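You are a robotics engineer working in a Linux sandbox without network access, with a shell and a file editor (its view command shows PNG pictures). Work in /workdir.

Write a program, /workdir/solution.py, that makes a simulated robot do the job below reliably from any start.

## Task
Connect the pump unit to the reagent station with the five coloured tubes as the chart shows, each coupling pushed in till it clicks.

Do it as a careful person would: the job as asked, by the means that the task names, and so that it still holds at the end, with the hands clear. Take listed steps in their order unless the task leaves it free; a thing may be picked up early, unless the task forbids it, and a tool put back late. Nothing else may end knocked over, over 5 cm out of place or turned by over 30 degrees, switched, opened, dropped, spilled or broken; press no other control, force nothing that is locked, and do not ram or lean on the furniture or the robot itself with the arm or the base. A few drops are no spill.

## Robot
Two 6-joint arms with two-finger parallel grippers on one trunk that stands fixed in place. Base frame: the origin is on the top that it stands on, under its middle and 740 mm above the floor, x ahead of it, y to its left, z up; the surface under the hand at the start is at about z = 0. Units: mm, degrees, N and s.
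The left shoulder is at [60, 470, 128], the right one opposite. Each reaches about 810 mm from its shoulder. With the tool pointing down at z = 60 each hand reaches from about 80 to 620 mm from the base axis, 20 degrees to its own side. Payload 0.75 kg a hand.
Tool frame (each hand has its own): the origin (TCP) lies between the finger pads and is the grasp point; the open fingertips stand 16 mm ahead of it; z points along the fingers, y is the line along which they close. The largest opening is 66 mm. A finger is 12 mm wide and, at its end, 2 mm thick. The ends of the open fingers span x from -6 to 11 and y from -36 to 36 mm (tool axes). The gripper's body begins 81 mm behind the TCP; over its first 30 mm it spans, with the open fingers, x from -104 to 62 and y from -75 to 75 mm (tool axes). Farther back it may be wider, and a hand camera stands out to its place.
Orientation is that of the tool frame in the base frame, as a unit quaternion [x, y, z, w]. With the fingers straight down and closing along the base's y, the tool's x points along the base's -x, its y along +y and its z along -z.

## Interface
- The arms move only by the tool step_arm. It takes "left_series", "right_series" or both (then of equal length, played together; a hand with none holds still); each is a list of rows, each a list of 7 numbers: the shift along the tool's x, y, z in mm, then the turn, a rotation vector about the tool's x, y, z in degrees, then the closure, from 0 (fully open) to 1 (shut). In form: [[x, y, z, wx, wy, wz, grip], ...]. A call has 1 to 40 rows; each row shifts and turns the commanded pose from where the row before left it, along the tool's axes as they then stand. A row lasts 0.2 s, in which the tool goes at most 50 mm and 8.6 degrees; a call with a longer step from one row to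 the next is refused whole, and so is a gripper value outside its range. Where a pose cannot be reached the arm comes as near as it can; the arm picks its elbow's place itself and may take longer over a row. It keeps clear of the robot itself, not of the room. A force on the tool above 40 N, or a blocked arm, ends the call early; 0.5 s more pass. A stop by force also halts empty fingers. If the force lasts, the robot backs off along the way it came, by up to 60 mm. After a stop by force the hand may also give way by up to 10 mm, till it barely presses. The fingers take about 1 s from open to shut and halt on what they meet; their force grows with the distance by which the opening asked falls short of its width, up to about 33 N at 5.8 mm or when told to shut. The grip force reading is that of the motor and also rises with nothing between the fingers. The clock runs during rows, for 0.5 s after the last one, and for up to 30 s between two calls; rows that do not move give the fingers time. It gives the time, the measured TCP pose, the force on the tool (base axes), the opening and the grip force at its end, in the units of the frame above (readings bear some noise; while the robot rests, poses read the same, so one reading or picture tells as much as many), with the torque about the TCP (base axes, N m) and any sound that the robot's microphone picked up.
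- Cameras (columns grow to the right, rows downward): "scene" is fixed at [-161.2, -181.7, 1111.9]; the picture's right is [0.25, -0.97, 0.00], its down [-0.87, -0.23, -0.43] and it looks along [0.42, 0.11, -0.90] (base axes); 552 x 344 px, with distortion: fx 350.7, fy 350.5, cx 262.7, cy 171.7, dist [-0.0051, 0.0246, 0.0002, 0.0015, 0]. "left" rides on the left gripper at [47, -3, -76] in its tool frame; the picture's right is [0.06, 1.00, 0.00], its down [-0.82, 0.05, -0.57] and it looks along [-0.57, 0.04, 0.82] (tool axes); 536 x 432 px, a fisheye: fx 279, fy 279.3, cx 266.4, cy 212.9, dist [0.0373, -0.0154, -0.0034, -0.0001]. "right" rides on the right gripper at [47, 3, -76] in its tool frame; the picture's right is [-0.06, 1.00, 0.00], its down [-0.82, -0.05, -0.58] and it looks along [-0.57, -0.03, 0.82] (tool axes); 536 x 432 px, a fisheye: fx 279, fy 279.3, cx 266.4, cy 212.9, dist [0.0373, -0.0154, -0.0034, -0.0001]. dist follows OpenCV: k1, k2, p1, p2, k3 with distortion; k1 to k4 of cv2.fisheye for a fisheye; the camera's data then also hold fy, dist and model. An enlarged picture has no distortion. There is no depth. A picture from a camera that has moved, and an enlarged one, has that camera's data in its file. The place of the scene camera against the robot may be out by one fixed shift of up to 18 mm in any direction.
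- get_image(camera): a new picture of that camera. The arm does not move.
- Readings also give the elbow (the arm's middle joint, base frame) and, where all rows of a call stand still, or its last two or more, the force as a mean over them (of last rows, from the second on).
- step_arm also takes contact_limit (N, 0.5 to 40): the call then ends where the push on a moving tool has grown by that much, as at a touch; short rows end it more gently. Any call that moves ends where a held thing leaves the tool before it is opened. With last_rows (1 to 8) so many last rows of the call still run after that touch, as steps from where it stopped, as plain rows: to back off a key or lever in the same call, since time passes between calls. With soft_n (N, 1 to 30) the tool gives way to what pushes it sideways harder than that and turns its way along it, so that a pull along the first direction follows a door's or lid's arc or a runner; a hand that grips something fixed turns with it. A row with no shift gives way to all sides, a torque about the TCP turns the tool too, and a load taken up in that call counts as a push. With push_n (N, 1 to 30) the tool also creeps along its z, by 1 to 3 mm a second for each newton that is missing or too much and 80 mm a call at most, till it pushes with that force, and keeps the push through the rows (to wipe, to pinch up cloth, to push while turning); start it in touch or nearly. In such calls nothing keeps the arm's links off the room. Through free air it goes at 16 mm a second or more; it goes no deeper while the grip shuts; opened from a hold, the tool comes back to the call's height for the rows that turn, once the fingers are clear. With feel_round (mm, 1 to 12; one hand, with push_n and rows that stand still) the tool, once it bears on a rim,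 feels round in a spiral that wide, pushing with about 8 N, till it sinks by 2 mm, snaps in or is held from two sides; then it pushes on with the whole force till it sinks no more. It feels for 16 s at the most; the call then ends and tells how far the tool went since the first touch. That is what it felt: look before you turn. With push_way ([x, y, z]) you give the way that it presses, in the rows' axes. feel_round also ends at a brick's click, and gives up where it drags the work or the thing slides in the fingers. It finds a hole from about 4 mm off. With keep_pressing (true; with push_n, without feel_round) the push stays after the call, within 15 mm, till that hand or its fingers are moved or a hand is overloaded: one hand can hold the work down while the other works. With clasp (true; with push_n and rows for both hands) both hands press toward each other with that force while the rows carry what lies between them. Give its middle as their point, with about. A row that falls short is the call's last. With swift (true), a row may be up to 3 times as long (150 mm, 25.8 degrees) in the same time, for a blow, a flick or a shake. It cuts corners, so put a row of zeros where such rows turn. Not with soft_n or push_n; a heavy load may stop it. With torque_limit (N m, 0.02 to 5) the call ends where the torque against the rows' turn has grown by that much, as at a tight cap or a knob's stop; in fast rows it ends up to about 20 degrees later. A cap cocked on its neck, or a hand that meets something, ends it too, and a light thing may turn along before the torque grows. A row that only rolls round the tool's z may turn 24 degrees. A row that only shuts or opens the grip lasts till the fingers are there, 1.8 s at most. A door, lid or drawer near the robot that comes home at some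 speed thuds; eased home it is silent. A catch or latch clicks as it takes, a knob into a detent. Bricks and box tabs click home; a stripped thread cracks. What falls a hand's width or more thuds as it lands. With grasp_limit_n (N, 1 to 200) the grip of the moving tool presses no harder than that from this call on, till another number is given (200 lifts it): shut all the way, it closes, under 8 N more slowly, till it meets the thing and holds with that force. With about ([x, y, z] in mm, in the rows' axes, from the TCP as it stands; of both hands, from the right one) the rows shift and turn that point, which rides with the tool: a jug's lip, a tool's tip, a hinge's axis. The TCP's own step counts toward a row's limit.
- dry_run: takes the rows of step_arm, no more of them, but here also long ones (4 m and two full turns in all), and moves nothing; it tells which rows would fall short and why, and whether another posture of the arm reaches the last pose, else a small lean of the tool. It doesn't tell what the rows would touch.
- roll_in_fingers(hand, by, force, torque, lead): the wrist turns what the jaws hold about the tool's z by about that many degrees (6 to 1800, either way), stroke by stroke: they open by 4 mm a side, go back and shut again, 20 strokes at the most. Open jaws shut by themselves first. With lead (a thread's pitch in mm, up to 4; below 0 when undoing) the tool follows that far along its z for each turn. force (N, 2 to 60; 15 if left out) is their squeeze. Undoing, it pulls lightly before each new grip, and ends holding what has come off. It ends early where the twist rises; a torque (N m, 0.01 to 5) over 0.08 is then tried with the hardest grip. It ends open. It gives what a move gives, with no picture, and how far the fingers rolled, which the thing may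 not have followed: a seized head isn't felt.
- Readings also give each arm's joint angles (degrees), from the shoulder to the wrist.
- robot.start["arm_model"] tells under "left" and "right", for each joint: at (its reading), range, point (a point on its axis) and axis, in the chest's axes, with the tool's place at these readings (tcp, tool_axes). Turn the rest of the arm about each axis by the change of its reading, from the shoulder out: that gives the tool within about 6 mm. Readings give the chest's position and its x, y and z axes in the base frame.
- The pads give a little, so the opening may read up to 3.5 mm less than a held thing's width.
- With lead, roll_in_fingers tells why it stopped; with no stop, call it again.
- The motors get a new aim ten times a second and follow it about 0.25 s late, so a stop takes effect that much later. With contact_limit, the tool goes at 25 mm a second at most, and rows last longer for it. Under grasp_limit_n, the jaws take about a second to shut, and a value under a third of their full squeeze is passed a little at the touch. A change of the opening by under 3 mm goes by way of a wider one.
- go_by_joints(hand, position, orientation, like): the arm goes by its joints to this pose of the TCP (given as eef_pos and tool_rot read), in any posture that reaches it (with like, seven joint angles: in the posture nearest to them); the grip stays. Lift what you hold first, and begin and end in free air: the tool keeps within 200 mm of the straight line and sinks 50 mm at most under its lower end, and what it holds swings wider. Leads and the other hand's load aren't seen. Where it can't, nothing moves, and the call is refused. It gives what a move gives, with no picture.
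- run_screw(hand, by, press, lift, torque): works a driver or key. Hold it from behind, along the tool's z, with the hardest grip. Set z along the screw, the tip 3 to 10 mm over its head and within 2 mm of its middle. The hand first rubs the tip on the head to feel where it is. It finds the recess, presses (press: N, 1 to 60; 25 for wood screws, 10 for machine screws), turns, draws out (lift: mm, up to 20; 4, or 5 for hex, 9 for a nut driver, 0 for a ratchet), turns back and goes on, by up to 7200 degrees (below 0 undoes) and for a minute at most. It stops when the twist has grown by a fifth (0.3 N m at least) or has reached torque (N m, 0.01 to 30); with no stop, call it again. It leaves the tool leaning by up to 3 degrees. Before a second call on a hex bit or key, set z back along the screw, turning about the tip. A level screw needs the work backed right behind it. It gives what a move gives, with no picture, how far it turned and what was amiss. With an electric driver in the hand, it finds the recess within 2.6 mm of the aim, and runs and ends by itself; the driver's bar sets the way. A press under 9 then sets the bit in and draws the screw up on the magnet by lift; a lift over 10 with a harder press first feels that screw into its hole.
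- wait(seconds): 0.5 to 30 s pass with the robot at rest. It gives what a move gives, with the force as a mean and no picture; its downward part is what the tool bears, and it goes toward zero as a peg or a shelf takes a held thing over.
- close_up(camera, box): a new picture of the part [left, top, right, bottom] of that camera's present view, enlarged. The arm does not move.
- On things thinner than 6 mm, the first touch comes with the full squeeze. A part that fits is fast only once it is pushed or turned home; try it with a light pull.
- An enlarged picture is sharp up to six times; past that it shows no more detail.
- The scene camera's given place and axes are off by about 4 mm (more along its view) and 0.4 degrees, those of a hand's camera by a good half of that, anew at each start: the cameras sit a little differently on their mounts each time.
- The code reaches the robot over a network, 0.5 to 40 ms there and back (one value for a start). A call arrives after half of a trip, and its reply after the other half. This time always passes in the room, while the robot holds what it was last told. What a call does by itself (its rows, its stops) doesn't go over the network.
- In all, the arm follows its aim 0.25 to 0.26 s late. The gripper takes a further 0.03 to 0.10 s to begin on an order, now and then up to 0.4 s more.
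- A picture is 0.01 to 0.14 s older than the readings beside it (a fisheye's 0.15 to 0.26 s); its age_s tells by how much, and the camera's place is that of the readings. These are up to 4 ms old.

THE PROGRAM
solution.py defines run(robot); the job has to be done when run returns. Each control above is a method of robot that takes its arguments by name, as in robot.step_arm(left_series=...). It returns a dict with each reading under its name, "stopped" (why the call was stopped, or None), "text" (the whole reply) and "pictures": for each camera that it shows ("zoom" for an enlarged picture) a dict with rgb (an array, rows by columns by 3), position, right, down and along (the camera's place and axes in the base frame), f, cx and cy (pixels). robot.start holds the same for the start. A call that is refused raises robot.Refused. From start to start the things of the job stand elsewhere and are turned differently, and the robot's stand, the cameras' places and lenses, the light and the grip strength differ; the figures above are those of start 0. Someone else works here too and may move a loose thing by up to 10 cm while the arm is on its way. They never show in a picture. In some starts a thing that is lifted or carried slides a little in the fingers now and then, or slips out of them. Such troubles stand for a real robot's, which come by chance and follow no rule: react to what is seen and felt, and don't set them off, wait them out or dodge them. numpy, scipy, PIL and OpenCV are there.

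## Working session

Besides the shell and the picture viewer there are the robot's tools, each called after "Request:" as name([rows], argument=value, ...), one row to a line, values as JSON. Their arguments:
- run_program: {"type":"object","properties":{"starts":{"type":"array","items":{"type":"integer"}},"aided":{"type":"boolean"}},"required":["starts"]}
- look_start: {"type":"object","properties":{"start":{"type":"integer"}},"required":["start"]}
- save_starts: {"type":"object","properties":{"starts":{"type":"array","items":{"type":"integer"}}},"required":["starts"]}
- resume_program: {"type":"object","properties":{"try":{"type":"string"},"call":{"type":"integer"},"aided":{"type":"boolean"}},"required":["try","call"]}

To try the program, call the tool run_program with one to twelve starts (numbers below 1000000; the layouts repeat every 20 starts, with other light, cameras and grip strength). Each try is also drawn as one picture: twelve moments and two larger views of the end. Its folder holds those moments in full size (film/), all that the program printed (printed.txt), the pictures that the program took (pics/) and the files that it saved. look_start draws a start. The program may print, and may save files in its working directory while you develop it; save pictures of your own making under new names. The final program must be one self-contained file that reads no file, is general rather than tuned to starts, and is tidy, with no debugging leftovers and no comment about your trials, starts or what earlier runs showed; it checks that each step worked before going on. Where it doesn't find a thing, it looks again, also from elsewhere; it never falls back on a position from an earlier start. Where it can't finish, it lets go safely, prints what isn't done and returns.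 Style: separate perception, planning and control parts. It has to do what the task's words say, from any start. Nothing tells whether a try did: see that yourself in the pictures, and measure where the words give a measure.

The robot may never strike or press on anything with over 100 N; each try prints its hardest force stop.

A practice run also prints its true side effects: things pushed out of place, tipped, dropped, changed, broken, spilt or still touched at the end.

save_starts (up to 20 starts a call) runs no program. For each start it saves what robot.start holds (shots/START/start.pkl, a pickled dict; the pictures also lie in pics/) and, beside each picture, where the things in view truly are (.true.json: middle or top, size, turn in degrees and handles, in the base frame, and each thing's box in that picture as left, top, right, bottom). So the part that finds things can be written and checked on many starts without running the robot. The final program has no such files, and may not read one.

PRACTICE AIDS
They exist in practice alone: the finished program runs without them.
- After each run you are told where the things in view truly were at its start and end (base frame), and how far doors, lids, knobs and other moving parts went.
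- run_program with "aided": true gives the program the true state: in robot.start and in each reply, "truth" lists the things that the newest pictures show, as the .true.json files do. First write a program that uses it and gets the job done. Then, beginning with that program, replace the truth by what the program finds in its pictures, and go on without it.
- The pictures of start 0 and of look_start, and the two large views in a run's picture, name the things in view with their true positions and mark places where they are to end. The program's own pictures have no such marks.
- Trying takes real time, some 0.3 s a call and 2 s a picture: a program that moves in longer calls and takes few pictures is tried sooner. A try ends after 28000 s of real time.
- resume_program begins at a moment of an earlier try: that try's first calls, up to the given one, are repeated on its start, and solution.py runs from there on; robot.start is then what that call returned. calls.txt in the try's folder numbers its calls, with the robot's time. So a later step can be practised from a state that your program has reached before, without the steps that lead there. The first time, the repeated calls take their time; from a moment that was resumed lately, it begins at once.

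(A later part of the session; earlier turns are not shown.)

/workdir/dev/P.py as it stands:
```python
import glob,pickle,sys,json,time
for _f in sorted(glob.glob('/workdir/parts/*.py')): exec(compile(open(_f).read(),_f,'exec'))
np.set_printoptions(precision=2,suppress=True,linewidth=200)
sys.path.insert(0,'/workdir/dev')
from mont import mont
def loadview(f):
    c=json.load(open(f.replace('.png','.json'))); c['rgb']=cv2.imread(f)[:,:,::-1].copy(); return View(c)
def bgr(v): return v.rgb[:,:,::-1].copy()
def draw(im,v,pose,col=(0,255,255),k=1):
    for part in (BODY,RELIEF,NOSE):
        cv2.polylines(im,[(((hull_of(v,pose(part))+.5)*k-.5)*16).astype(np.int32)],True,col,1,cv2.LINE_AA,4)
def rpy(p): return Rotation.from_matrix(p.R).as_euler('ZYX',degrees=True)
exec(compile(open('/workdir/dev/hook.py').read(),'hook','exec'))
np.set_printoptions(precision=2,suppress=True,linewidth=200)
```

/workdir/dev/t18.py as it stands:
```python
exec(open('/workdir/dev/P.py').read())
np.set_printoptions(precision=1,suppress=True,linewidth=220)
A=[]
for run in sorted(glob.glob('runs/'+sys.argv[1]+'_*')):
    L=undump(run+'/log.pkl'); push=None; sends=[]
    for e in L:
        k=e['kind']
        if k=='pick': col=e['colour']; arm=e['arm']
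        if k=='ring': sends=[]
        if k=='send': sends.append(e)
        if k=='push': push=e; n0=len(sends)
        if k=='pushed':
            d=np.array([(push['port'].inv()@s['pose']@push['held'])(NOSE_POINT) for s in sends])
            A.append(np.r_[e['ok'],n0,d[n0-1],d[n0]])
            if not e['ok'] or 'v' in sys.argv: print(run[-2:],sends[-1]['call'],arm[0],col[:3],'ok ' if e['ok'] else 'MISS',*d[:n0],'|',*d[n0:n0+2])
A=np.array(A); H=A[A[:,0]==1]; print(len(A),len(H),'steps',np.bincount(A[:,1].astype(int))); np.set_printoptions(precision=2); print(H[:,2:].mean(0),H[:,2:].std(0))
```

```bash
cd /workdir; for s in 9 11 17 18 19; do echo == $s; python3 dev/story.py runs/018_start$s | cut -c1-210; done; python3 dev/t18.py 018 | tail -2
```

```text
== 9

#39 r red [262 -221 -76] -> [261 -219 10 / -75 2 2] (30, 10, 0, 34, -1) D w14.6
#58 r red [218 -153 0] -> [221 -160 16 / -4 -2 -2] (38, 0, 0, 34, -1) D w14.7 | *13.4 ok
#86 l blue [294 338 84] -> [292 337 8 / 84 -1 -0] (30, -10, 0, 34, -1) D w14.9 !94 stopped in row 11 (left hand): the force on the tool passed its limit at 46 N (t !95 heard: thud
#103 r green [226 -428 -87] -> [226 -422 8 / -87 0 1] (38, 0, 0, 34, -1) D w14.5 | *13.5 ok
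#132 l green [192 222 81] -> [192 222 8 / 80 2 -1] (38, 0, 0, 34, -1) D w14.5 | *14.1 ok
#164 l red [189 284 83] -> [189 285 7 / 83 -0 -1] (38, 0, 0, 34, -1) D w15.1 |  miss0.9 |  miss1.2 | *15.0 ok
#216 l blue [294 371 77] -> [291 369 8 / 77 -0 -0] (38, -10, 0, 34, -1) D w14.5 | *13.7 ok
#245 r blue [129 -135 -110] -> [130 -135 8 / -109 -0 2] (38, 0, 1, 34, -1) shift w14.6
#257 r blue [170 -134 -64] nofit@259
#269 l yellow [110 272 82] -> [111 272 8 / 82 0 -1] (38, 10, 0, 34, -1) D w14.8 | *12.4 ok
#297 r black [85 -233 -90] -> [87 -235 5 / -89 -1 -1] (38, -10, 0, 34, -1) D w15.1 | *11.9 ok
#328 r blue [94 -142 -132] -> [95 -143 10 / -131 5 1] (38, 0, 0, 34, -1) shift !334 stopped in row 3 (right hand): the force on the tool passed its limit at 40 N (t
#343 l black [38 130 107] -> [40 131 6 / 106 -1 -0] (15, 0, 0, 34, -1) shift w15.0
#356 l black [80 110 -163] nofit@358
#368 l black [89 144 132] -> [89 145 8 / 130 5 0] (38, 0, 0, 34, -1) shift w15.0
#380 l black [87 110 -140] -> [89 136 10 / 156 10 0] (38, 0, 0, 34, -1) shift w14.7
#394 l black [100 100 -159] nofit@396 -> [99 125 10 / 158 13 0] (38, 0, 0, 34, -1) shift w14.9
#419 l black [130 146 152] -> [127 145 12 / 144 21 -7] (38, 0, 0, 34, -1) shift w14.9
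#432 l black [116 115 -171] nofit@434 -> [115 138 11 / 152 16 0] (38, 0, 0, 34, -1) shift w14.8
#447 l black [102 103 -163] -> [97 107 11 / 177 14 0] (38, 0, 0, 34, -1) shift w14.7
#471 r yellow [25 -278 -99] -> [29 -277 8 / -99 1 1] (38, -20, 0, 24, -1) D w15.1 | *12.1 ok
#502 r blue [97 -148 -129] -> [99 -148 8 / -128 4 1] (38, 0, 1, 34, -1) shift w14.7
#516 r blue [56 -151 142] -> [47 -194 8 / -161 1 -3] (38, 0, 0, 34, -1) shift w14.6
#531 r blue [6 -193 178] -> [6 -194 7 / -173 1 -7] (38, 0, 0, 34, -1) shift w14.9
#554 l black [117 137 152] -> [116 138 9 / 149 9 1] (38, 0, 0, 34, -1) shift w14.9
#567 l black [108 103 -166] -> [105 107 12 / 177 16 1] (38, 0, 0, 34, -1) shift w14.8
#581 l black [131 108 -163] nofit@583
#593 l black [129 145 147] -> [127 146 10 / 143 11 1] (38, 0, 0, 34, -1) shift w15.0
#607 l black [120 113 -172] nofit@609 -> [117 118 12 / 171 19 1] (38, 0, 0, 34, -1) shift w14.6
#624 l black [101 80 -169] -> [99 86 12 / -173 16 0] (38, 0, 0, 34, -1) D w14.8 |  miss0.7 |  miss1.1 | *14.5 ok
#684 r blue [-37 -191 -179] -> [-32 -192 7 / -179 1 -6] (38, 0, 0, 34, -1) shift w14.9
#698 r blue [-74 -192 161] -> [-71 -188 5 / 177 2 -1] (38, 0, 0, 34, -1) D w15.0 | *12.6 ok
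== 11

#39 r red [329 -286 -86] -> [328 -283 8 / -87 -1 0] (15, 20, 0, 24, -1) shift w15.5
#54 r red [269 -344 -87] -> [267 -348 8 / -87 -1 0] (38, 0, 0, 34, -1) D w15.1 | *14.2 ok
#84 l red [321 274 75] -> [320 271 8 / 75 0 -4] (15, -30, 1, 24, -1) shift w15.1
#96 l red [253 298 76] -> [255 299 8 / 72 0 -0] (38, 0, 0, 34, -1) D w14.7 | *14.3 ok
#127 r blue [326 -369 -83] -> [323 -364 9 / -84 -1 1] (30, 20, 0, 24, -1) D w15.2 |  ok
#161 r black [221 -237 -82] -> [221 -236 7 / -83 -2 0] (38, 0, 0, 34, -1) D w14.9 |  miss12.3 | *13.3 ok
#207 l blue [241 317 97] -> [239 314 10 / 98 0 11] (38, 0, 0, 34, -1) D w15.1 | *13.4 ok
#237 r green [236 -390 -82] -> [234 -386 8 / -83 -0 0] (38, 0, 0, 34, -1) D w14.8 | *13.7 ok
#267 l black [196 192 74] -> [196 193 7 / 75 -1 -0] (38, 0, 0, 34, -1) D w14.9 | *14.7 ok
#297 l green [152 223 73] -> [153 222 8 / 74 0 -0] (38, 0, 0, 34, -1) D w15.1 | *13.7 ok
#326 l yellow [133 339 83] -> [133 336 8 / 84 1 -0] (38, 0, 0, 34, -1) D w15.3 | *13.3 ok
#357 r yellow [67 -226 -97] -> [69 -224 8 / -97 0 0] (38, -20, 0, 24, -1) D w15.2 |  miss11.9 | *12.9 ok
== 17

#39 r red [319 -385 -75] -> [318 -380 7 / -75 -1 0] (30, 20, 0, 24, -1) D w14.9 | *13.8 ok
#69 l red [303 237 72] -> [302 236 9 / 72 -1 -0] (38, -20, 0, 24, -1) D w15.0 | *14.8 ok
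#101 l black [333 306 89] -> [327 302 4 / 88 -3 -1] (-15, 0, 0, 34, -1) shift w14.8
#115 l black [270 300 68] -> [269 306 7 / 76 -2 -0] (38, 0, 0, 34, -1) D w15.0 | *13.9 ok
#147 r blue [243 -252 -81] -> [242 -247 9 / -81 0 0] (38, 0, 0, 34, -1) D w15.1 |  miss12.3 | *13.1 ok
#201 r black [330 -307 -48] -> [331 -304 5 / -48 -3 2] (30, 10, 0, 34, -1) D w15.1 | *13.6 ok
#232 r green [185 -410 -86] -> [184 -405 8 / -86 -0 -0] (38, 0, 0, 34, -1) D w14.9 |  miss-1.5 |  miss-0.3 |  miss0.8 |  miss1.1 |  miss0.9 |  miss1.0
#339 r green [254 -142 5] -> [251 -138 9 / 10 2 -0] (38, 0, 0, 34, -1) D w14.6 |  miss-1.3 |  miss0.9 |  miss0.0 |  miss1.1 |  miss3.9 |  miss-0.7
#445 r green [251 -143 5] -> [251 -138 10 / 12 2 0] (38, 0, 0, 34, -1) D w15.1 |  miss-1.2 |  miss-3.9 |  !503 stopped in row 2 (right hand): the force on the tool passed its limit at 40 N (t
#512 r green [328 -170 12] -> [327 -167 9 / 13 -0 -0] (38, -10, 0, 24, -1) D w14.9 | *13.2 ok
#544 l blue [152 326 94] -> [153 325 8 / 94 -0 -1] (30, 0, 0, 34, -1) D w14.8 | *14.1 ok
#578 l green [140 203 70] -> [142 202 9 / 69 -0 -1] (38, 0, 0, 34, -1) D w15.0 | *13.9 ok
#617 r yellow [138 -283 -81] -> [139 -279 10 / -81 0 -0] (38, 0, 0, 34, -1) D w14.8 | *13.2 ok
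#646 l yellow [79 191 97] -> [80 190 9 / 96 0 -0] (38, 20, 0, 24, -1) D w14.8 |  miss-0.3 |  miss1.0 | *14.4 ok
== 18

#39 l black [395 150 75] -> [393 147 9 / 78 -0 -6] (30, -38, 1, 15, -21) shift w7.4
#54 l black [319 154 78] -> [307 158 11 / 85 -3 -20] (38, 0, 0, 34, -1) D w15.1 | *14.3 ok
#87 r red [376 -244 -71] -> [374 -243 9 / -71 -1 -0] (38, 20, 0, 24, -1) D w15.0 | *13.2 ok
#119 l blue [333 317 87] -> [331 314 9 / 87 -1 -0] (38, -10, 0, 24, -1) D w15.1 | *13.1 ok
#150 l red [361 295 82] -> [359 293 8 / 82 -1 -1] (38, -20, 0, 24, -1) D w14.9 |  miss2.5 |  miss0.2 | *14.3 ok
#195 r blue [308 -313 -95] nofit@199
#209 r black [328 -445 -87] -> [324 -442 7 / -87 3 0] (38, 0, 0, 34, -1) D w14.6 | *13.3 ok
#239 l green [260 342 79] -> [258 338 8 / 79 -0 -1] (38, 0, 0, 34, -1) D w14.7 | *12.7 ok
#271 r yellow [199 -237 -87] -> [199 -234 10 / -88 1 -0] (38, 0, 0, 34, -1) D w14.9 | *12.3 ok
#301 l yellow [174 200 92] -> [174 198 9 / 92 0 -1] (38, 10, 0, 34, -1) D w14.6 | *14.1 ok
#329 r green [149 -233 -93] -> [149 -230 8 / -94 0 1] (38, -10, 0, 34, -1) D w14.9 | *13.4 ok
#362 r blue [312 -323 -65] -> [309 -317 10 / -64 0 0] (38, 0, 0, 34, -1) D w14.6 | *12.3 ok !388 stopped in row 8 (right hand): the force on the tool passed its limit at 47 N (t
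== 19

#39 l blue [345 138 88] -> [344 136 10 / 87 -0 -7] (15, -38, 1, 15, -21) shift w7.9
#51 l blue [270 138 67] -> [263 146 10 / 75 0 -0] (38, 0, 0, 34, -1) D w15.1 | *13.9 ok
#81 l red [313 223 88] -> [312 219 9 / 87 1 -3] (15, -30, 1, 24, -1) shift w15.1
#94 l red [285 262 67] -> [284 263 8 / 67 -1 0] (38, 0, 0, 34, -1) D w14.9 | *15.2 ok
#123 r blue [321 -366 -78] -> [319 -362 9 / -78 -1 -0] (30, 20, 0, 24, -1) D w15.0 | *12.5 ok
#153 r red [272 -313 -71] -> [271 -310 8 / -71 -1 0] (38, 0, 0, 34, -1) D w14.9 | *13.6 ok
#183 r black [237 -370 -71] -> [237 -368 6 / -70 -2 0] (38, 0, 0, 34, -1) D w14.8 | *12.6 ok
#212 l black [190 151 70] -> [190 151 9 / 70 -1 -0] (38, 0, 0, 34, -1) D w14.8 | *14.6 ok
#242 r green [154 -232 -82] -> [155 -229 9 / -82 -0 -0] (38, 0, 0, 34, -1) D w14.8 | *14.1 ok
#273 l green [156 315 88] -> [157 312 9 / 88 -0 0] (38, 0, 0, 34, -1) D w14.8 | *13.7 ok
#302 r yellow [80 -274 -86] -> [82 -270 9 / -87 0 0] (38, -10, 0, 34, -1) D w14.8 | *11.5 ok
#330 l yellow [52 174 104] -> [55 171 11 / 104 1 -0] (38, 0, 1, 34, -1) shift w14.9
#344 l yellow [95 132 -166] -> [74 166 12 / 137 0 0] (38, 0, 0, 34, -1) shift w14.9
#359 l yellow [74 125 -178] nofit@361 -> [61 150 12 / 148 0 1] (38, 0, 0, 34, -1) shift w14.8
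#384 l yellow [52 120 173] -> [53 119 11 / 173 -0 0] (38, 0, 0, 34, -1) shift w14.9
#397 l yellow [94 117 -167] -> [66 164 12 / 137 0 0] (38, 0, 0, 34, -1) shift w15.1
#412 l yellow [85 123 -177] -> [70 162 12 / 139 0 90] (38, 0, 0, 34, -1) shift w14.9
#435 l yellow [63 127 170] -> [65 126 11 / 170 0 0] (38, 0, 0, 34, -1) shift w14.6
#448 l yellow [105 124 -170] -> [71 166 12 / 136 0 0] (38, 0, 0, 34, -1) shift w14.6
#463 l yellow [72 125 -179] -> [65 132 12 / 165 -0 0] (38, 0, 0, 34, -1) shift w14.8
#486 l yellow [76 168 136] -> [77 167 11 / 135 0 0] (38, 0, 0, 34, -1) shift w14.7
#500 l yellow [77 125 -135] -> [56 160 11 / 167 0 0] (38, 0, 0, 34, -1) shift w15.2
#516 l yellow [77 118 -173] -> [68 144 11 / 168 0 0] (38, 0, 0, 34, -1) shift w14.8
#540 l yellow [91 170 156] -> [92 168 11 / 156 0 0] (38, 0, 0, 34, -1) shift w14.9
#552 l yellow [93 126 -159] -> [76 158 11 / 162 0 90] (38, 0, 0, 34, -1) shift w15.1
#567 l yellow [75 116 -178] -> [73 141 11 / 168 0 0] (38, 0, 0, 34, -1) shift w14.7
#591 l yellow [93 172 153] -> [94 170 11 / 153 0 0] (38, 0, 0, 34, -1) shift w14.8
#603 l yellow [94 128 -162] -> [78 158 12 / 162 0 90] (38, 0, 0, 34, -1) shift w14.9
#619 l yellow [78 117 -178] -> [75 123 13 / -180 3 0] (38, 0, 0, 34, -1) D w14.8 | *13.4 ok
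109 80 steps [ 0  0  0 44 18 14  7 26]
[-3.55 -0.08  0.15  1.91 -0.08 -0.03] [0.78 0.47 0.44 0.66 0.44 0.46]
```

```bash
cd /workdir && wc -l parts/* && cat parts/00_head* parts/10_geometry* parts/15_kin*
```

```text
   10 parts/00_head.py
  124 parts/10_geometry.py
   52 parts/15_kinematics.py
  131 parts/18_outlines.py
  163 parts/20_coupling.py
   35 parts/25_fingers.py
   71 parts/30_ports.py
   63 parts/35_chart.py
  126 parts/40_calibration.py
   77 parts/50_room.py
   83 parts/52_routes.py
  118 parts/54_grasps.py
  158 parts/60_arm.py
  112 parts/70_survey.py
  233 parts/80_handling.py
  157 parts/90_job.py
 1713 total
"""Connect the pump unit to the reagent station with five coloured tubes, as the chart shows."""

import contextlib
import functools
import itertools

import cv2
import numpy as np
from scipy.optimize import least_squares
from scipy.spatial.transform import Rotation
# ---------------------------------------------------------------- geometry

UP = np.array([0.0, 0.0, 1.0])


def unit(v):
    return v / np.linalg.norm(v)


def turn(axis, degrees):
    return Rotation.from_euler(axis, degrees, degrees=True).as_matrix()


def wrap(degrees):
    return (degrees + 180.0) % 360.0 - 180.0


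class Pose:
    """A rigid placement: rotation R and position p (mm)."""

    def __init__(self, R=None, p=(0, 0, 0)):
        self.R = np.eye(3) if R is None else np.asarray(R, float)
        self.p = np.asarray(p, float)

    def __matmul__(self, other):
        return Pose(self.R @ other.R, self.R @ other.p + self.p)

    def __call__(self, points):
        return np.asarray(points, float) @ self.R.T + self.p

    def inv(self):
        return Pose(self.R.T, -self.R.T @ self.p)

    def shifted(self, by):
        """Moved along the outer frame's axes."""
        return Pose(self.R, self.p + by)

    def nudged(self, step):
        """Moved by a shift (mm) and a rotation vector (degrees) in its own axes."""
        return self @ Pose(Rotation.from_rotvec(step[3:6], degrees=True).as_matrix(), step[:3])

    def step_to(self, other):
        """The step with which nudged() gives the other pose."""
        rel = self.inv() @ other
        return np.r_[rel.p, Rotation.from_matrix(rel.R).as_rotvec(degrees=True)]

    @property
    def heading(self):
        return float(np.degrees(np.arctan2(self.R[1, 0], self.R[0, 0])))


def level(x, y, z, heading):
    return Pose(turn("z", heading), (x, y, z))


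class View:
    """A picture with its camera. The camera's pose has x right, y down and z along the view."""

    def __init__(self, picture):
        self.rgb = picture["rgb"]
        axes = np.column_stack([picture["right"], picture["down"], picture["along"]])
        self.pose = Pose(Rotation.from_matrix(axes).as_matrix(), picture["position"])
        self.focal = np.array([picture["f"], picture.get("fy", picture["f"])], float)
        self.centre = np.array([picture["cx"], picture["cy"]], float)
        self.fisheye = picture.get("model") == "fisheye"
        self.dist = np.asarray(picture.get("dist", np.zeros(5)), float)
        self.size = np.array(self.rgb.shape[1::-1])
        self.tool = None

    def paint(self):
        return Paint(self.rgb)

    def project(self, points, pose=None):
        """Pixels of points in the base frame; the camera stands at pose, if that is given."""
        pose = pose or self.pose
        local = (np.asarray(points, float) - pose.p) @ pose.R
        k = self.dist
        if self.fisheye:
            off = np.maximum(np.linalg.norm(local[..., :2], axis=-1, keepdims=True), 1e-9)
            a = np.arctan2(off, local[..., 2:])
            xy = local[..., :2] / off * a * (1 + k[0] * a**2 + k[1] * a**4 + k[2] * a**6 + k[3] * a**8)
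        else:
            xy = local[..., :2] / np.maximum(local[..., 2:], 1e-3)
            if k.any():
                x, y = xy[..., 0], xy[..., 1]
                rr = x * x + y * y
                gain = 1 + k[0] * rr + k[1] * rr**2 + k[4] * rr**3
                xy = np.stack([x * gain + 2 * k[2] * x * y + k[3] * (rr + 2 * x * x),
                               y * gain + 2 * k[3] * x * y + k[2] * (rr + 2 * y * y)], -1)
        return xy * self.focal + self.centre

    def rays(self, pixels):
        """Unit rays through the pixels, in the camera's own axes."""
        xy = ((np.asarray(pixels, float) - self.centre) / self.focal).reshape(-1, 1, 2)
        if len(xy) and self.dist.any():
            undistort = cv2.fisheye.undistortPoints if self.fisheye else cv2.undistortPoints
            xy = undistort(xy, np.eye(3), self.dist)
        rays = np.c_[xy.reshape(-1, 2), np.ones(len(xy))]
        return rays / np.linalg.norm(rays, axis=1, keepdims=True)

    def at_height(self, pixels, z):
        rays = self.rays(pixels) @ self.pose.R.T
        return self.pose.p + rays * ((z - self.pose.p[2]) / np.minimum(rays[:, 2:], -1e-6))

    def shows(self, pixels, margin=0):
        return np.all((pixels >= margin) & (pixels <= self.size - 1 - margin), axis=-1)

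    def box_round(self, pixels, margin):
        """Left, top, right and bottom of the part of the picture that holds these pixels."""
        first = np.clip(pixels.min(0) - margin, 0, self.size - 41)
        last = np.clip(pixels.max(0) + margin, first + 40, self.size - 1)
        return [int(v) for v in (*first, *last)]

    def scale_at(self, point):
        """Pixels per millimetre at the point's distance."""
        return self.focal[0] / np.linalg.norm(point - self.pose.p)


def sample(image, pixels):
    """The image's values at fractional pixels."""
    flat = np.asarray(pixels, np.float32).reshape(-1, pixels.shape[-2], 2)
    values = cv2.remap(image, flat, None, cv2.INTER_LINEAR, borderMode=cv2.BORDER_REPLICATE)
    return values.reshape(pixels.shape[:-1] + image.shape[2:])
class Chain:
    """One arm's kinematics, from the robot's own model of it."""

    JOINTS = [0, 1, 3, 4, 5, 6]

    def __init__(self, model, chest):
        self.at = np.array(model["at"])[self.JOINTS]
        self.limits = np.array(model["range"])[self.JOINTS]
        self.points = np.array(model["point"])[self.JOINTS] + chest
        self.axes = np.array([unit(np.array(model["axis"][k])) for k in self.JOINTS])
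        self.skew = np.array([np.cross(np.eye(3), a) for a in self.axes])
        self.tool = Pose(Rotation.from_matrix(np.array(model["tool_axes"]).T).as_matrix(), model["tcp"] + chest)

    def links(self, q):
        """The tool's pose, and each joint's point and axis."""
        R, p, points, axes = np.eye(3), np.zeros(3), [], []
        for point, axis, K, a in zip(self.points, self.axes, self.skew, np.radians(q - self.at)):
            points.append(R @ point + p)
            axes.append(R @ axis)
            R = R @ (np.eye(3) + np.sin(a) * K + (1 - np.cos(a)) * K @ K)
            p = points[-1] - R @ point
        return Pose(R, p) @ self.tool, np.array(points), np.array(axes)

    def forward(self, q):
        return self.links(q)[0]

    def slopes(self, q, point):
        """How a point that rides on the tool moves with each joint (mm a radian, a row for each joint)."""
        _, points, axes = self.links(q)
        return np.cross(axes, point - points)

    def allows(self, q, margin):
        return bool(np.all((q > self.limits[:, 0] + margin) & (q < self.limits[:, 1] - margin)))

    def inverse(self, pose, near):
        """The joint angles for a pose that follow on from the near ones, or None if it is out of reach."""
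        q = np.array(near, float)
        for _ in range(40):
            now, points, axes = self.links(q)
            error = np.r_[pose.p - now.p, 200 * cv2.Rodrigues(pose.R @ now.R.T)[0].ravel()]
            if np.abs(error).max() < 0.01:
                return q
            slopes = np.c_[np.cross(axes, now.p - points), 200 * axes].T
            step = np.degrees(np.linalg.solve(slopes.T @ slopes + np.eye(6), slopes.T @ error))
            q += step * min(1.0, 20 / np.abs(step).max())
        return None


def hand_pose(position, heading, pitch, roll=0.0):
    """The tool pointing down, leaned toward the heading by pitch and then about the heading by roll."""
    return Pose(turn("z", heading) @ turn("x", roll) @ turn("y", -pitch) @ np.diag([-1.0, 1.0, -1.0]), position)
```

```bash
cd /workdir && cat parts/60_arm* 
```

```text
# ---------------------------------------------------------------- control: one arm

FULL_OPENING = 66.0
# For each joint, in degrees: a fixed part, and a part for each metre of the lever that the arm's weight has on it.
SAG = np.array([[0.0, 0.25, 0.07, 0.0, 0.0, 0.0], [0.0, -3.0, -2.4, -9.3, -6.6, 0.0]])
DEAD_BAND = np.array([[0.25, 0.07, 0.29, 0.08, 0.04, 0.26], [0.0, 1.35, 0.6, 2.0, 2.0, 0.0]])
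STIFFNESS = np.array([2400.0, 4000.0, 4500.0, 1100.0, 1800.0, 600.0])
ROW_TIME = 0.2
STILL = np.zeros(6)


class Arm:
    """One arm. Its joint angles q and its pose are true ones: the readings with the joints' offsets added."""

    def __init__(self, robot, name, room):
        self.robot, self.name, self.room = robot, name, room
        self.side = 1 if name == "left" else -1
        self.chain = Chain(robot.start["arm_model"][name], np.array(robot.start["chest position"]))
        self.offsets = np.zeros(6)
        self.trim = np.zeros(6)
        self.closure = 0.0
        self.take(robot.start)
        self.command = self.read
        self.lens = View(robot.start["pictures"][name])
        self.camera = self.given_camera = self.read.inv() @ self.lens.pose

    def take(self, reply):
        self.read = Pose(Rotation.from_quat(reply[self.name + "_tool_rot"]).as_matrix(), reply[self.name + "_eef_pos"])
        angles = np.array(reply[self.name + "_joint angles"])[Chain.JOINTS]
        rounded = self.chain.forward(angles).p
        self.angles = angles + np.degrees(np.linalg.pinv(self.chain.slopes(angles, rounded).T) @ (self.read.p - rounded))
        self.opening = reply[self.name + "_width"]
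        self.force = np.array(reply[self.name + "_wrist_force"])

    @property
    def q(self):
        return self.angles + self.offsets

    @property
    def pose(self):
        return self.chain.forward(self.q)

    def synchronise(self):
        """Make the commanded pose a known one."""
        self.command = self.read
        quaternion = Rotation.from_matrix(self.read.R).as_quat()
        self.take(self.robot.go_by_joints(hand=self.name, position=self.read.p.tolist(), orientation=quaternion.tolist()))

    def send(self, rows, **limits):
        series = [[*map(float, row), self.closure] for row in rows]
        reply = self.robot.step_arm(**{self.name + "_series": series}, **limits)
        self.take(reply)
        for row in rows:
            self.command = self.command.nudged(row)
        if reply["stopped"]:
            self.command = self.read
            raise Blocked(reply["stopped"])
        return reply

    def drag(self, angles):
        """By how much each joint hangs behind its command under the arm's weight, and how far friction adds to that."""
        tool, points, axes = self.chain.links(angles)
        levers = -np.cross(axes, 0.75 * points[4] + 0.25 * tool.p - points)[:, 2] / 1000
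        return SAG[0] + SAG[1] * levers + self.trim, DEAD_BAND[0] + DEAD_BAND[1] * np.abs(levers)

    def follow(self, path, speed=200.0, opening=None, touching=False, **limits):
        """Take the joints along a path, each commanded ahead by what its friction and load hold it back.

        What is still missing at the end goes into the next move, unless the tool may be touching something."""
        if opening is not None:
            self.closure = 1 - opening / FULL_OPENING
        path = np.array(path) - self.offsets
        poses = [self.chain.forward(q) for q in path]
        steps = np.array([a.step_to(b) for a, b in zip(poses, poses[1:])])
        shifts, turns = np.linalg.norm(steps.reshape(-1, 2, 3), axis=2).T
        clock = np.r_[0, np.cumsum(np.maximum(shifts / (ROW_TIME * speed), turns / 7) + 1e-6)]
        ticks = np.linspace(0, clock[-1], int(np.ceil(clock[-1])) + 1)
        stops = np.column_stack([np.interp(ticks, clock, joint) for joint in path.T])
        commands, lead = [self.command], self.lead()
        for before, stop in zip(stops, stops[1:]):
            sag, band = self.drag(stop)
            lead = np.where(np.abs(stop - before) > 0.08, np.sign(stop - before) * band, np.clip(lead, -0.7 * band, 0.7 * band))
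            commands.append(self.chain.forward(stop + lead + sag))
        rows = [row for a, b in zip(commands, commands[1:]) for row in split(a, b)] + [STILL]
        for k in range(0, len(rows), 40):
            self.send(rows[k:k + 40], **limits)
        if not touching:
            self.trim = np.clip(self.trim + 0.3 * (path[-1] - self.angles), -0.6, 0.6)

    def lead(self):
        commanded = self.chain.inverse(self.command, self.angles)
        return np.zeros(6) if commanded is None else commanded - self.angles - self.drag(self.angles)[0]

    def press(self, q, point, force):
        """Command the joints as far beyond q as makes the soft arm exert this force (N) at a point of the tool."""
        beyond = self.chain.slopes(q, point) @ force / STIFFNESS
        angles = q - self.offsets
        return self.send(split(self.command, self.chain.forward(angles + self.drag(angles)[0] + beyond)) + [STILL])

    def move(self, *poses, **options):
        """Take the tool through the poses along straight lines."""
        path = [self.q]
        for pose in poses:
            line = straight(self.chain, path[-1], pose)
            if line is None:
                raise Blocked(f"the {self.name} arm does not reach {pose.p.round()}")
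            path += line[1:]
        self.follow(path, **options)

    def travel(self, pose, heights=(85, 330), load=np.zeros((0, 3)), anchor=None, **options):
        """Take the tool to a pose by a way that is clear of the room."""
        if not self.has_room_at(pose, options.get("opening", self.opening), -3.0):
            raise Blocked(f"the {self.name} arm does not reach {pose.p.round()}")
        hand = np.vstack([hand_points(self.opening), load])
        self.follow(route(self.room, self.chain, self.q, postures(self.chain, pose), hand, heights, anchor), **options)

    def has_room_at(self, pose, opening, margin):
        q = postures(self.chain, pose)
        return q is not None and self.room.clearance(self.chain, q, hand_points(opening)) >= margin

    def withdraw(self, shifts, speed=100.0):
        """Move by the first of the shifts that leaves the arm room, or else by the one that leaves it the most."""
        hand = hand_points(self.opening)
        ways = [way for way in (straight(self.chain, self.q, self.pose.shifted(shift)) for shift in shifts) if way]
        if not ways:
            raise Blocked(f"the {self.name} arm cannot draw back")
        self.follow(max(ways, key=lambda way: min(2.0, self.room.clearance(self.chain, way[-1], hand))), speed)

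    def settle(self, pose, within, tries=3, touching=False):
        """Work the tool closer to the pose than one move gets it."""
        for _ in range(tries):
            if np.linalg.norm(self.pose.p - pose.p) < within:
                break
            self.move(pose, speed=50.0, touching=touching)

    def grip(self, opening):
        self.closure = 1 - opening / FULL_OPENING
        return self.send([STILL] * 3)

    def look(self, at=None, margin=0):
        """A picture from the hand's camera; if points are given, enlarged to them with a margin in pixels."""
        if at is None:
            view = View(self.robot.get_image(camera=self.name)["pictures"][self.name])
        else:
            box = self.lens.box_round(self.lens.project(np.reshape(at, (-1, 3)), self.pose @ self.camera), margin)
            view = View(self.robot.close_up(camera=self.name, box=box)["pictures"]["zoom"])
        view.angles, view.tool, view.opening = self.angles, self.pose, self.opening
        view.in_lens = Pose() if at is None else Pose((self.read @ self.given_camera).R.T @ view.pose.R)
        view.pose = self.pose @ self.camera @ view.in_lens
        return view


def split(start, end):
    """Rows from one commanded pose to another, as many as the limits of a row call for."""
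    step = start.step_to(end)
    count = int(max(1, np.ceil(np.linalg.norm(step[:3]) / 49), np.ceil(np.linalg.norm(step[3:]) / 8.5)))
    stops = [start.nudged(step * k / count) for k in range(count + 1)]
    return [a.step_to(b) for a, b in zip(stops, stops[1:])]
```

```bash
cd /workdir && cat parts/80_handling* 
```

```text
# ---------------------------------------------------------------- skills: handling a coupling

WIDEST_HOLD = 17.0
CARRY_HEIGHTS = (70, 125)
GENTLE_STOP = 25.0
SEATED = 14.0
LOOK_GAP, LOOK_DROP = 30.0, 7.0
PUSHES = (8.0, 16.0, 24.0, 31.0, 37.0)
TEST_PULL = 10.0
AIMS = [(0, 0, 0), (0, 0, 0), (0, 0, -1), (0, 0, 1), (0, 1, 0), (0, -1, 0)]
SIGHT_LINE = np.array([1.0, 0.0, -0.4])
NOSE_POINT = np.array([NOSE_TIP, 0.0, 0.0])
COUPLING_POINTS = box_points(COUPLING_LOW, COUPLING_HIGH)


class Lost(Exception):
    """A coupling is not where it was expected, or not in the hand as it should be."""


class Unseen(Lost):
    """A loose coupling does not show where it was expected."""


def in_plain_view(room, view):
    return lambda places: on_open_table(places) & ~room.hides(places, view.pose.p)


def loose_in_view(arm, colour):
    view = arm.look()
    return [fit.pose for fit in CouplingFinder(view, colour).find(in_plain_view(arm.room, view), LOOSE_SPREAD)]


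def loose_near(arm, colour, guess):
    """A close look at a loose coupling: its pose, None if it is not there, or the guess if the fingers hide that place."""
    view = arm.look(guess.p, 110)
    finder = CouplingFinder(view, colour)
    seen = finder.near(guess, in_plain_view(arm.room, view))
    return guess if seen is None and finder.in_sight(guess) < 0.5 else seen


def spot_coupling(arm, colour, guess):
    """Where the hand's camera sees a loose coupling: at the guessed pose, or else anywhere round it."""
    seen = loose_near(arm, colour, guess)
    if seen is not None and seen is not guess:
        return seen
    near = [pose for pose in loose_in_view(arm, colour) if np.linalg.norm(pose.p - guess.p) < 160]
    if not near:
        raise Unseen("it is not to be seen where it lay")
    return min(near, key=lambda pose: np.linalg.norm(pose.p - guess.p))


def search(arm, colour, face, wanted):
    """Look over the table from several places for a loose coupling whose pose is a wanted one."""
    for x, y, heading, pitch in ((face - 120, 150, 0, 0), (face - 120, 250, 60, -15), (260, 400, 0, -20), (170, 200, 90, 0),
                                 (200, 150, 0, -45), (face - 120, 0, 0, 0), (200, 0, 0, -45)):
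        with contextlib.suppress(Blocked):
            arm.travel(own_side(arm, (x, y, 150), heading, pitch), opening=FULL_OPENING)
            for pose in filter(wanted, loose_in_view(arm, colour)):
                return pose
    raise Lost("it was not found")


def differs(a, b, shift, degrees):
    return np.linalg.norm(a.p - b.p) > shift or abs(wrap(a.heading - b.heading)) > degrees


def hover_over(arm, colour, coupling, choose):
    """Bring the open hand over a coupling, and choose the grasp anew for as long as it is not as it was thought to lie.

    Gives the coupling's pose, the grasp, and whether it can be plugged in from that grasp."""
    for _ in range(4):
        grasp, direct = choose(coupling)
        if grasp is None:
            raise Blocked("there is no way to grasp it")
        arm.travel(grasp.at(coupling, HOVER), opening=grasp.opening)
        planned, coupling = coupling, spot_coupling(arm, colour, coupling)
        if not differs(planned, coupling, 15, 12):
            grasp_now, direct_now = choose(coupling)
            if grasp_now is not None and grasp_now.is_like(grasp) and abs(grasp_now.pitch - grasp.pitch) < 20:
                return coupling, grasp_now, direct_now
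            if approach(arm, grasp, coupling, -2.0) is not None and abs(roll_of(coupling) - roll_of(planned)) < 20:
                return coupling, grasp, direct
    raise Lost("it does not keep its place")


def pick_up(arm, colour, grasp, coupling):
    """Come down on a coupling by sight from above it, shut the fingers and lift it."""
    arm.move(grasp.at(coupling, 18), speed=90.0, opening=grasp.opening)
    seen = loose_near(arm, colour, coupling)
    if seen is None or differs(coupling, seen, 8, 10):
        raise Lost("it is no longer where the fingers are coming down")
    arm.settle(grasp.at(seen, 18), 2.0)
    arm.move(grasp.at(seen), speed=25.0, touching=True, contact_limit=GENTLE_STOP)
    arm.settle(grasp.at(seen), 1.3, 2, touching=True)
    arm.grip(0)
    if arm.opening < grasp.least_width:
        raise Lost("the fingers missed it")
    arm.move(grasp.at(seen, HOVER), speed=100.0)
    check_hold(arm, grasp)


def check_hold(arm, grasp):
    if arm.opening < grasp.least_width:
        raise Lost("it slipped out")


def put_down(arm, grasp, port, others, anchor):
    """Lay the held coupling down where it can be grasped well. Gives its pose."""
    spot = choose_spot(arm, grasp, arm.pose @ grasp.grip.inv(), port, others, anchor)
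    arm.travel(grasp.at(spot, HOVER), CARRY_HEIGHTS, grasp.grip.inv()(COUPLING_POINTS), anchor, speed=130.0)
    check_hold(arm, grasp)
    arm.move(grasp.at(spot, 20), speed=100.0)
    with contextlib.suppress(Blocked):
        arm.move(grasp.at(spot, 4), speed=25.0, touching=True, contact_limit=GENTLE_STOP)
    arm.grip(30)
    arm.move(grasp.at(spot, HOVER), speed=120.0)
    return spot


def tool_for(port, held, gap):
    """The tool's pose that puts a held coupling's nose on a port's axis, this far before the face."""
    axis = held.R[:, 0]
    across = unit(np.array([0, 1, 0]) - axis * axis[1])
    squared = Pose(np.column_stack([axis, across, np.cross(axis, across)]), held.p)
    return port @ Pose(None, (-NOSE_TIP - gap, 0, 0)) @ squared.inv()


def nose_in(port, arm, held):
    """Where the nose's tip is in the port's frame; its x is the depth to which it has entered."""
    return (port.inv() @ arm.pose @ held)(NOSE_POINT)


def take_sight(arm, colour, port, held):
    """See the held coupling and its port in one picture, from a little below so that the one does not hide the other.

    Gives the port's pose and the coupling's in the tool; or None if either does not show, or if the hand
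    has no room to push the coupling home as it holds it."""
    for drop in (LOOK_DROP, 2 * LOOK_DROP):
        arm.settle(tool_for(port, held, LOOK_GAP).shifted(-UP * drop), 3.0)
        view = arm.look([port.p, (arm.pose @ held).p], 70)
        coupling = CouplingFinder(view, colour).in_fingers(view.tool @ held)
        if coupling is not None:
            held = view.tool.inv() @ coupling
            seen = refit_port(view, port, finger_hulls(view) + [hull_of(view, coupling(part)) for part in (BODY, NOSE)])
            if seen is not None:
                return (seen, held) if arm.has_room_at(tool_for(seen, held, -SEATED), arm.opening, 0.0) else None
    return None


def line_up(arm, port, held):
    """Bring the nose close before the hole, in short steps that make up for the joints' friction."""
    arm.move(tool_for(port, held, 14), speed=60.0)
    for gap in (7.0, 4.0, 3.5, 3.0, 2.5, 2.0):
        arm.move(tool_for(port, held, gap), speed=30.0)
        if gap < 5 and np.linalg.norm(nose_in(port, arm, held)[1:]) < 0.7:
            break


def clicked(reply):
    return any(line.startswith("heard") and ("snap" in line or "click" in line) for line in reply["text"].splitlines())


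def push_home(arm, port, held):
    """Push the coupling in with a growing force till it clicks, and try it with a light pull.

    Tells whether it is fast, and the depth that the nose reached."""
    arm.move(tool_for(port, held, -3), speed=25.0, touching=True)
    depth, heard = nose_in(port, arm, held)[0], False
    for force in PUSHES:
        q = arm.chain.inverse(arm.pose.shifted(port.R[:, 0] * min(5.0, SEATED - depth)), arm.q)
        heard = clicked(arm.press(q, port.p, port.R[:, 0] * force))
        depth = nose_in(port, arm, held)[0]
        if heard:
            break
        if depth < (4.5 if force > PUSHES[0] else 0.5):
            return False, depth
    home = arm.q
    arm.press(home, port.p, -port.R[:, 0] * TEST_PULL)
    fast = nose_in(port, arm, held)[0] > depth - 2
    arm.press(home, port.p, np.zeros(3))
    return fast and (heard or depth > SEATED - 1), depth


def plug_in(arm, colour, grasp, port, anchor):
    """Carry the held coupling to its port and push it in till it clicks. Tells whether it did; the hand keeps hold.

    Where the nose meets the face tells how far off the distances in the picture are, and the next aim allows for that."""
    held, misjudged = grasp.held(), 0.0
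    arrivals = [tool_for(port, held, LOOK_GAP).shifted(UP * up) for up in (20, 10, 0, -LOOK_DROP)]
    arrival = next((pose for pose in arrivals if arm.has_room_at(pose, arm.opening, 2.0)), arrivals[-1])
    arm.travel(arrival, CARRY_HEIGHTS, held(COUPLING_POINTS), anchor, speed=150.0)
    for aim in AIMS:
        sight = take_sight(arm, colour, port, held)
        check_hold(arm, grasp)
        if sight is None:
            break
        seen, held = sight
        target = seen @ Pose(None, aim + misjudged * SIGHT_LINE)
        line_up(arm, target, held)
        fast, depth = push_home(arm, target, held)
        if fast:
            return True
        if depth < 4.5:
            misjudged = np.clip(misjudged + 0.6 * (depth - 1), -4, 3)
        arm.move(tool_for(target, held, 10), speed=60.0)
    arm.withdraw([UP * up - port.R[:, 0] * back for back, up in ((10, 25), (0, 15), (0, 5))], 60.0)
    return False


def release(arm, port):
    arm.grip(32)
    arm.withdraw([UP * up - port.R[:, 0] * back for back, up in ((30, 45), (15, 35), (5, 28), (5, 20))])


def retire(arm):
    """Let go, draw the hand back from wherever it was stopped, and park it."""
    arm.grip(max(32, arm.opening))
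    retreats = [(30, 25), (0, 40), (20, 0), (0, 20)]
    for k in range(len(retreats)):
        with contextlib.suppress(Blocked):
            arm.withdraw([UP * up - arm.pose.R[:, 2] * back for back, up in retreats[k:]])
            return park(arm)
    park(arm)


def seat_of(port):
    return port @ Pose(None, (-BODY_HALF[0], 0, 0))


def is_seated(view, colour, port):
    finder = CouplingFinder(view, colour)
    fits = (finder.fit(seat_of(port) @ Pose(turn("x", roll)), (4, 3, 3, 10, 1.5, 1.5)) for roll in (0, 45))
    return any(fit.support[0] > 0.65 and fit.found[0] >= 20 and np.linalg.norm(seat_of(port).p - fit.pose.p) < 7 for fit in fits)
```

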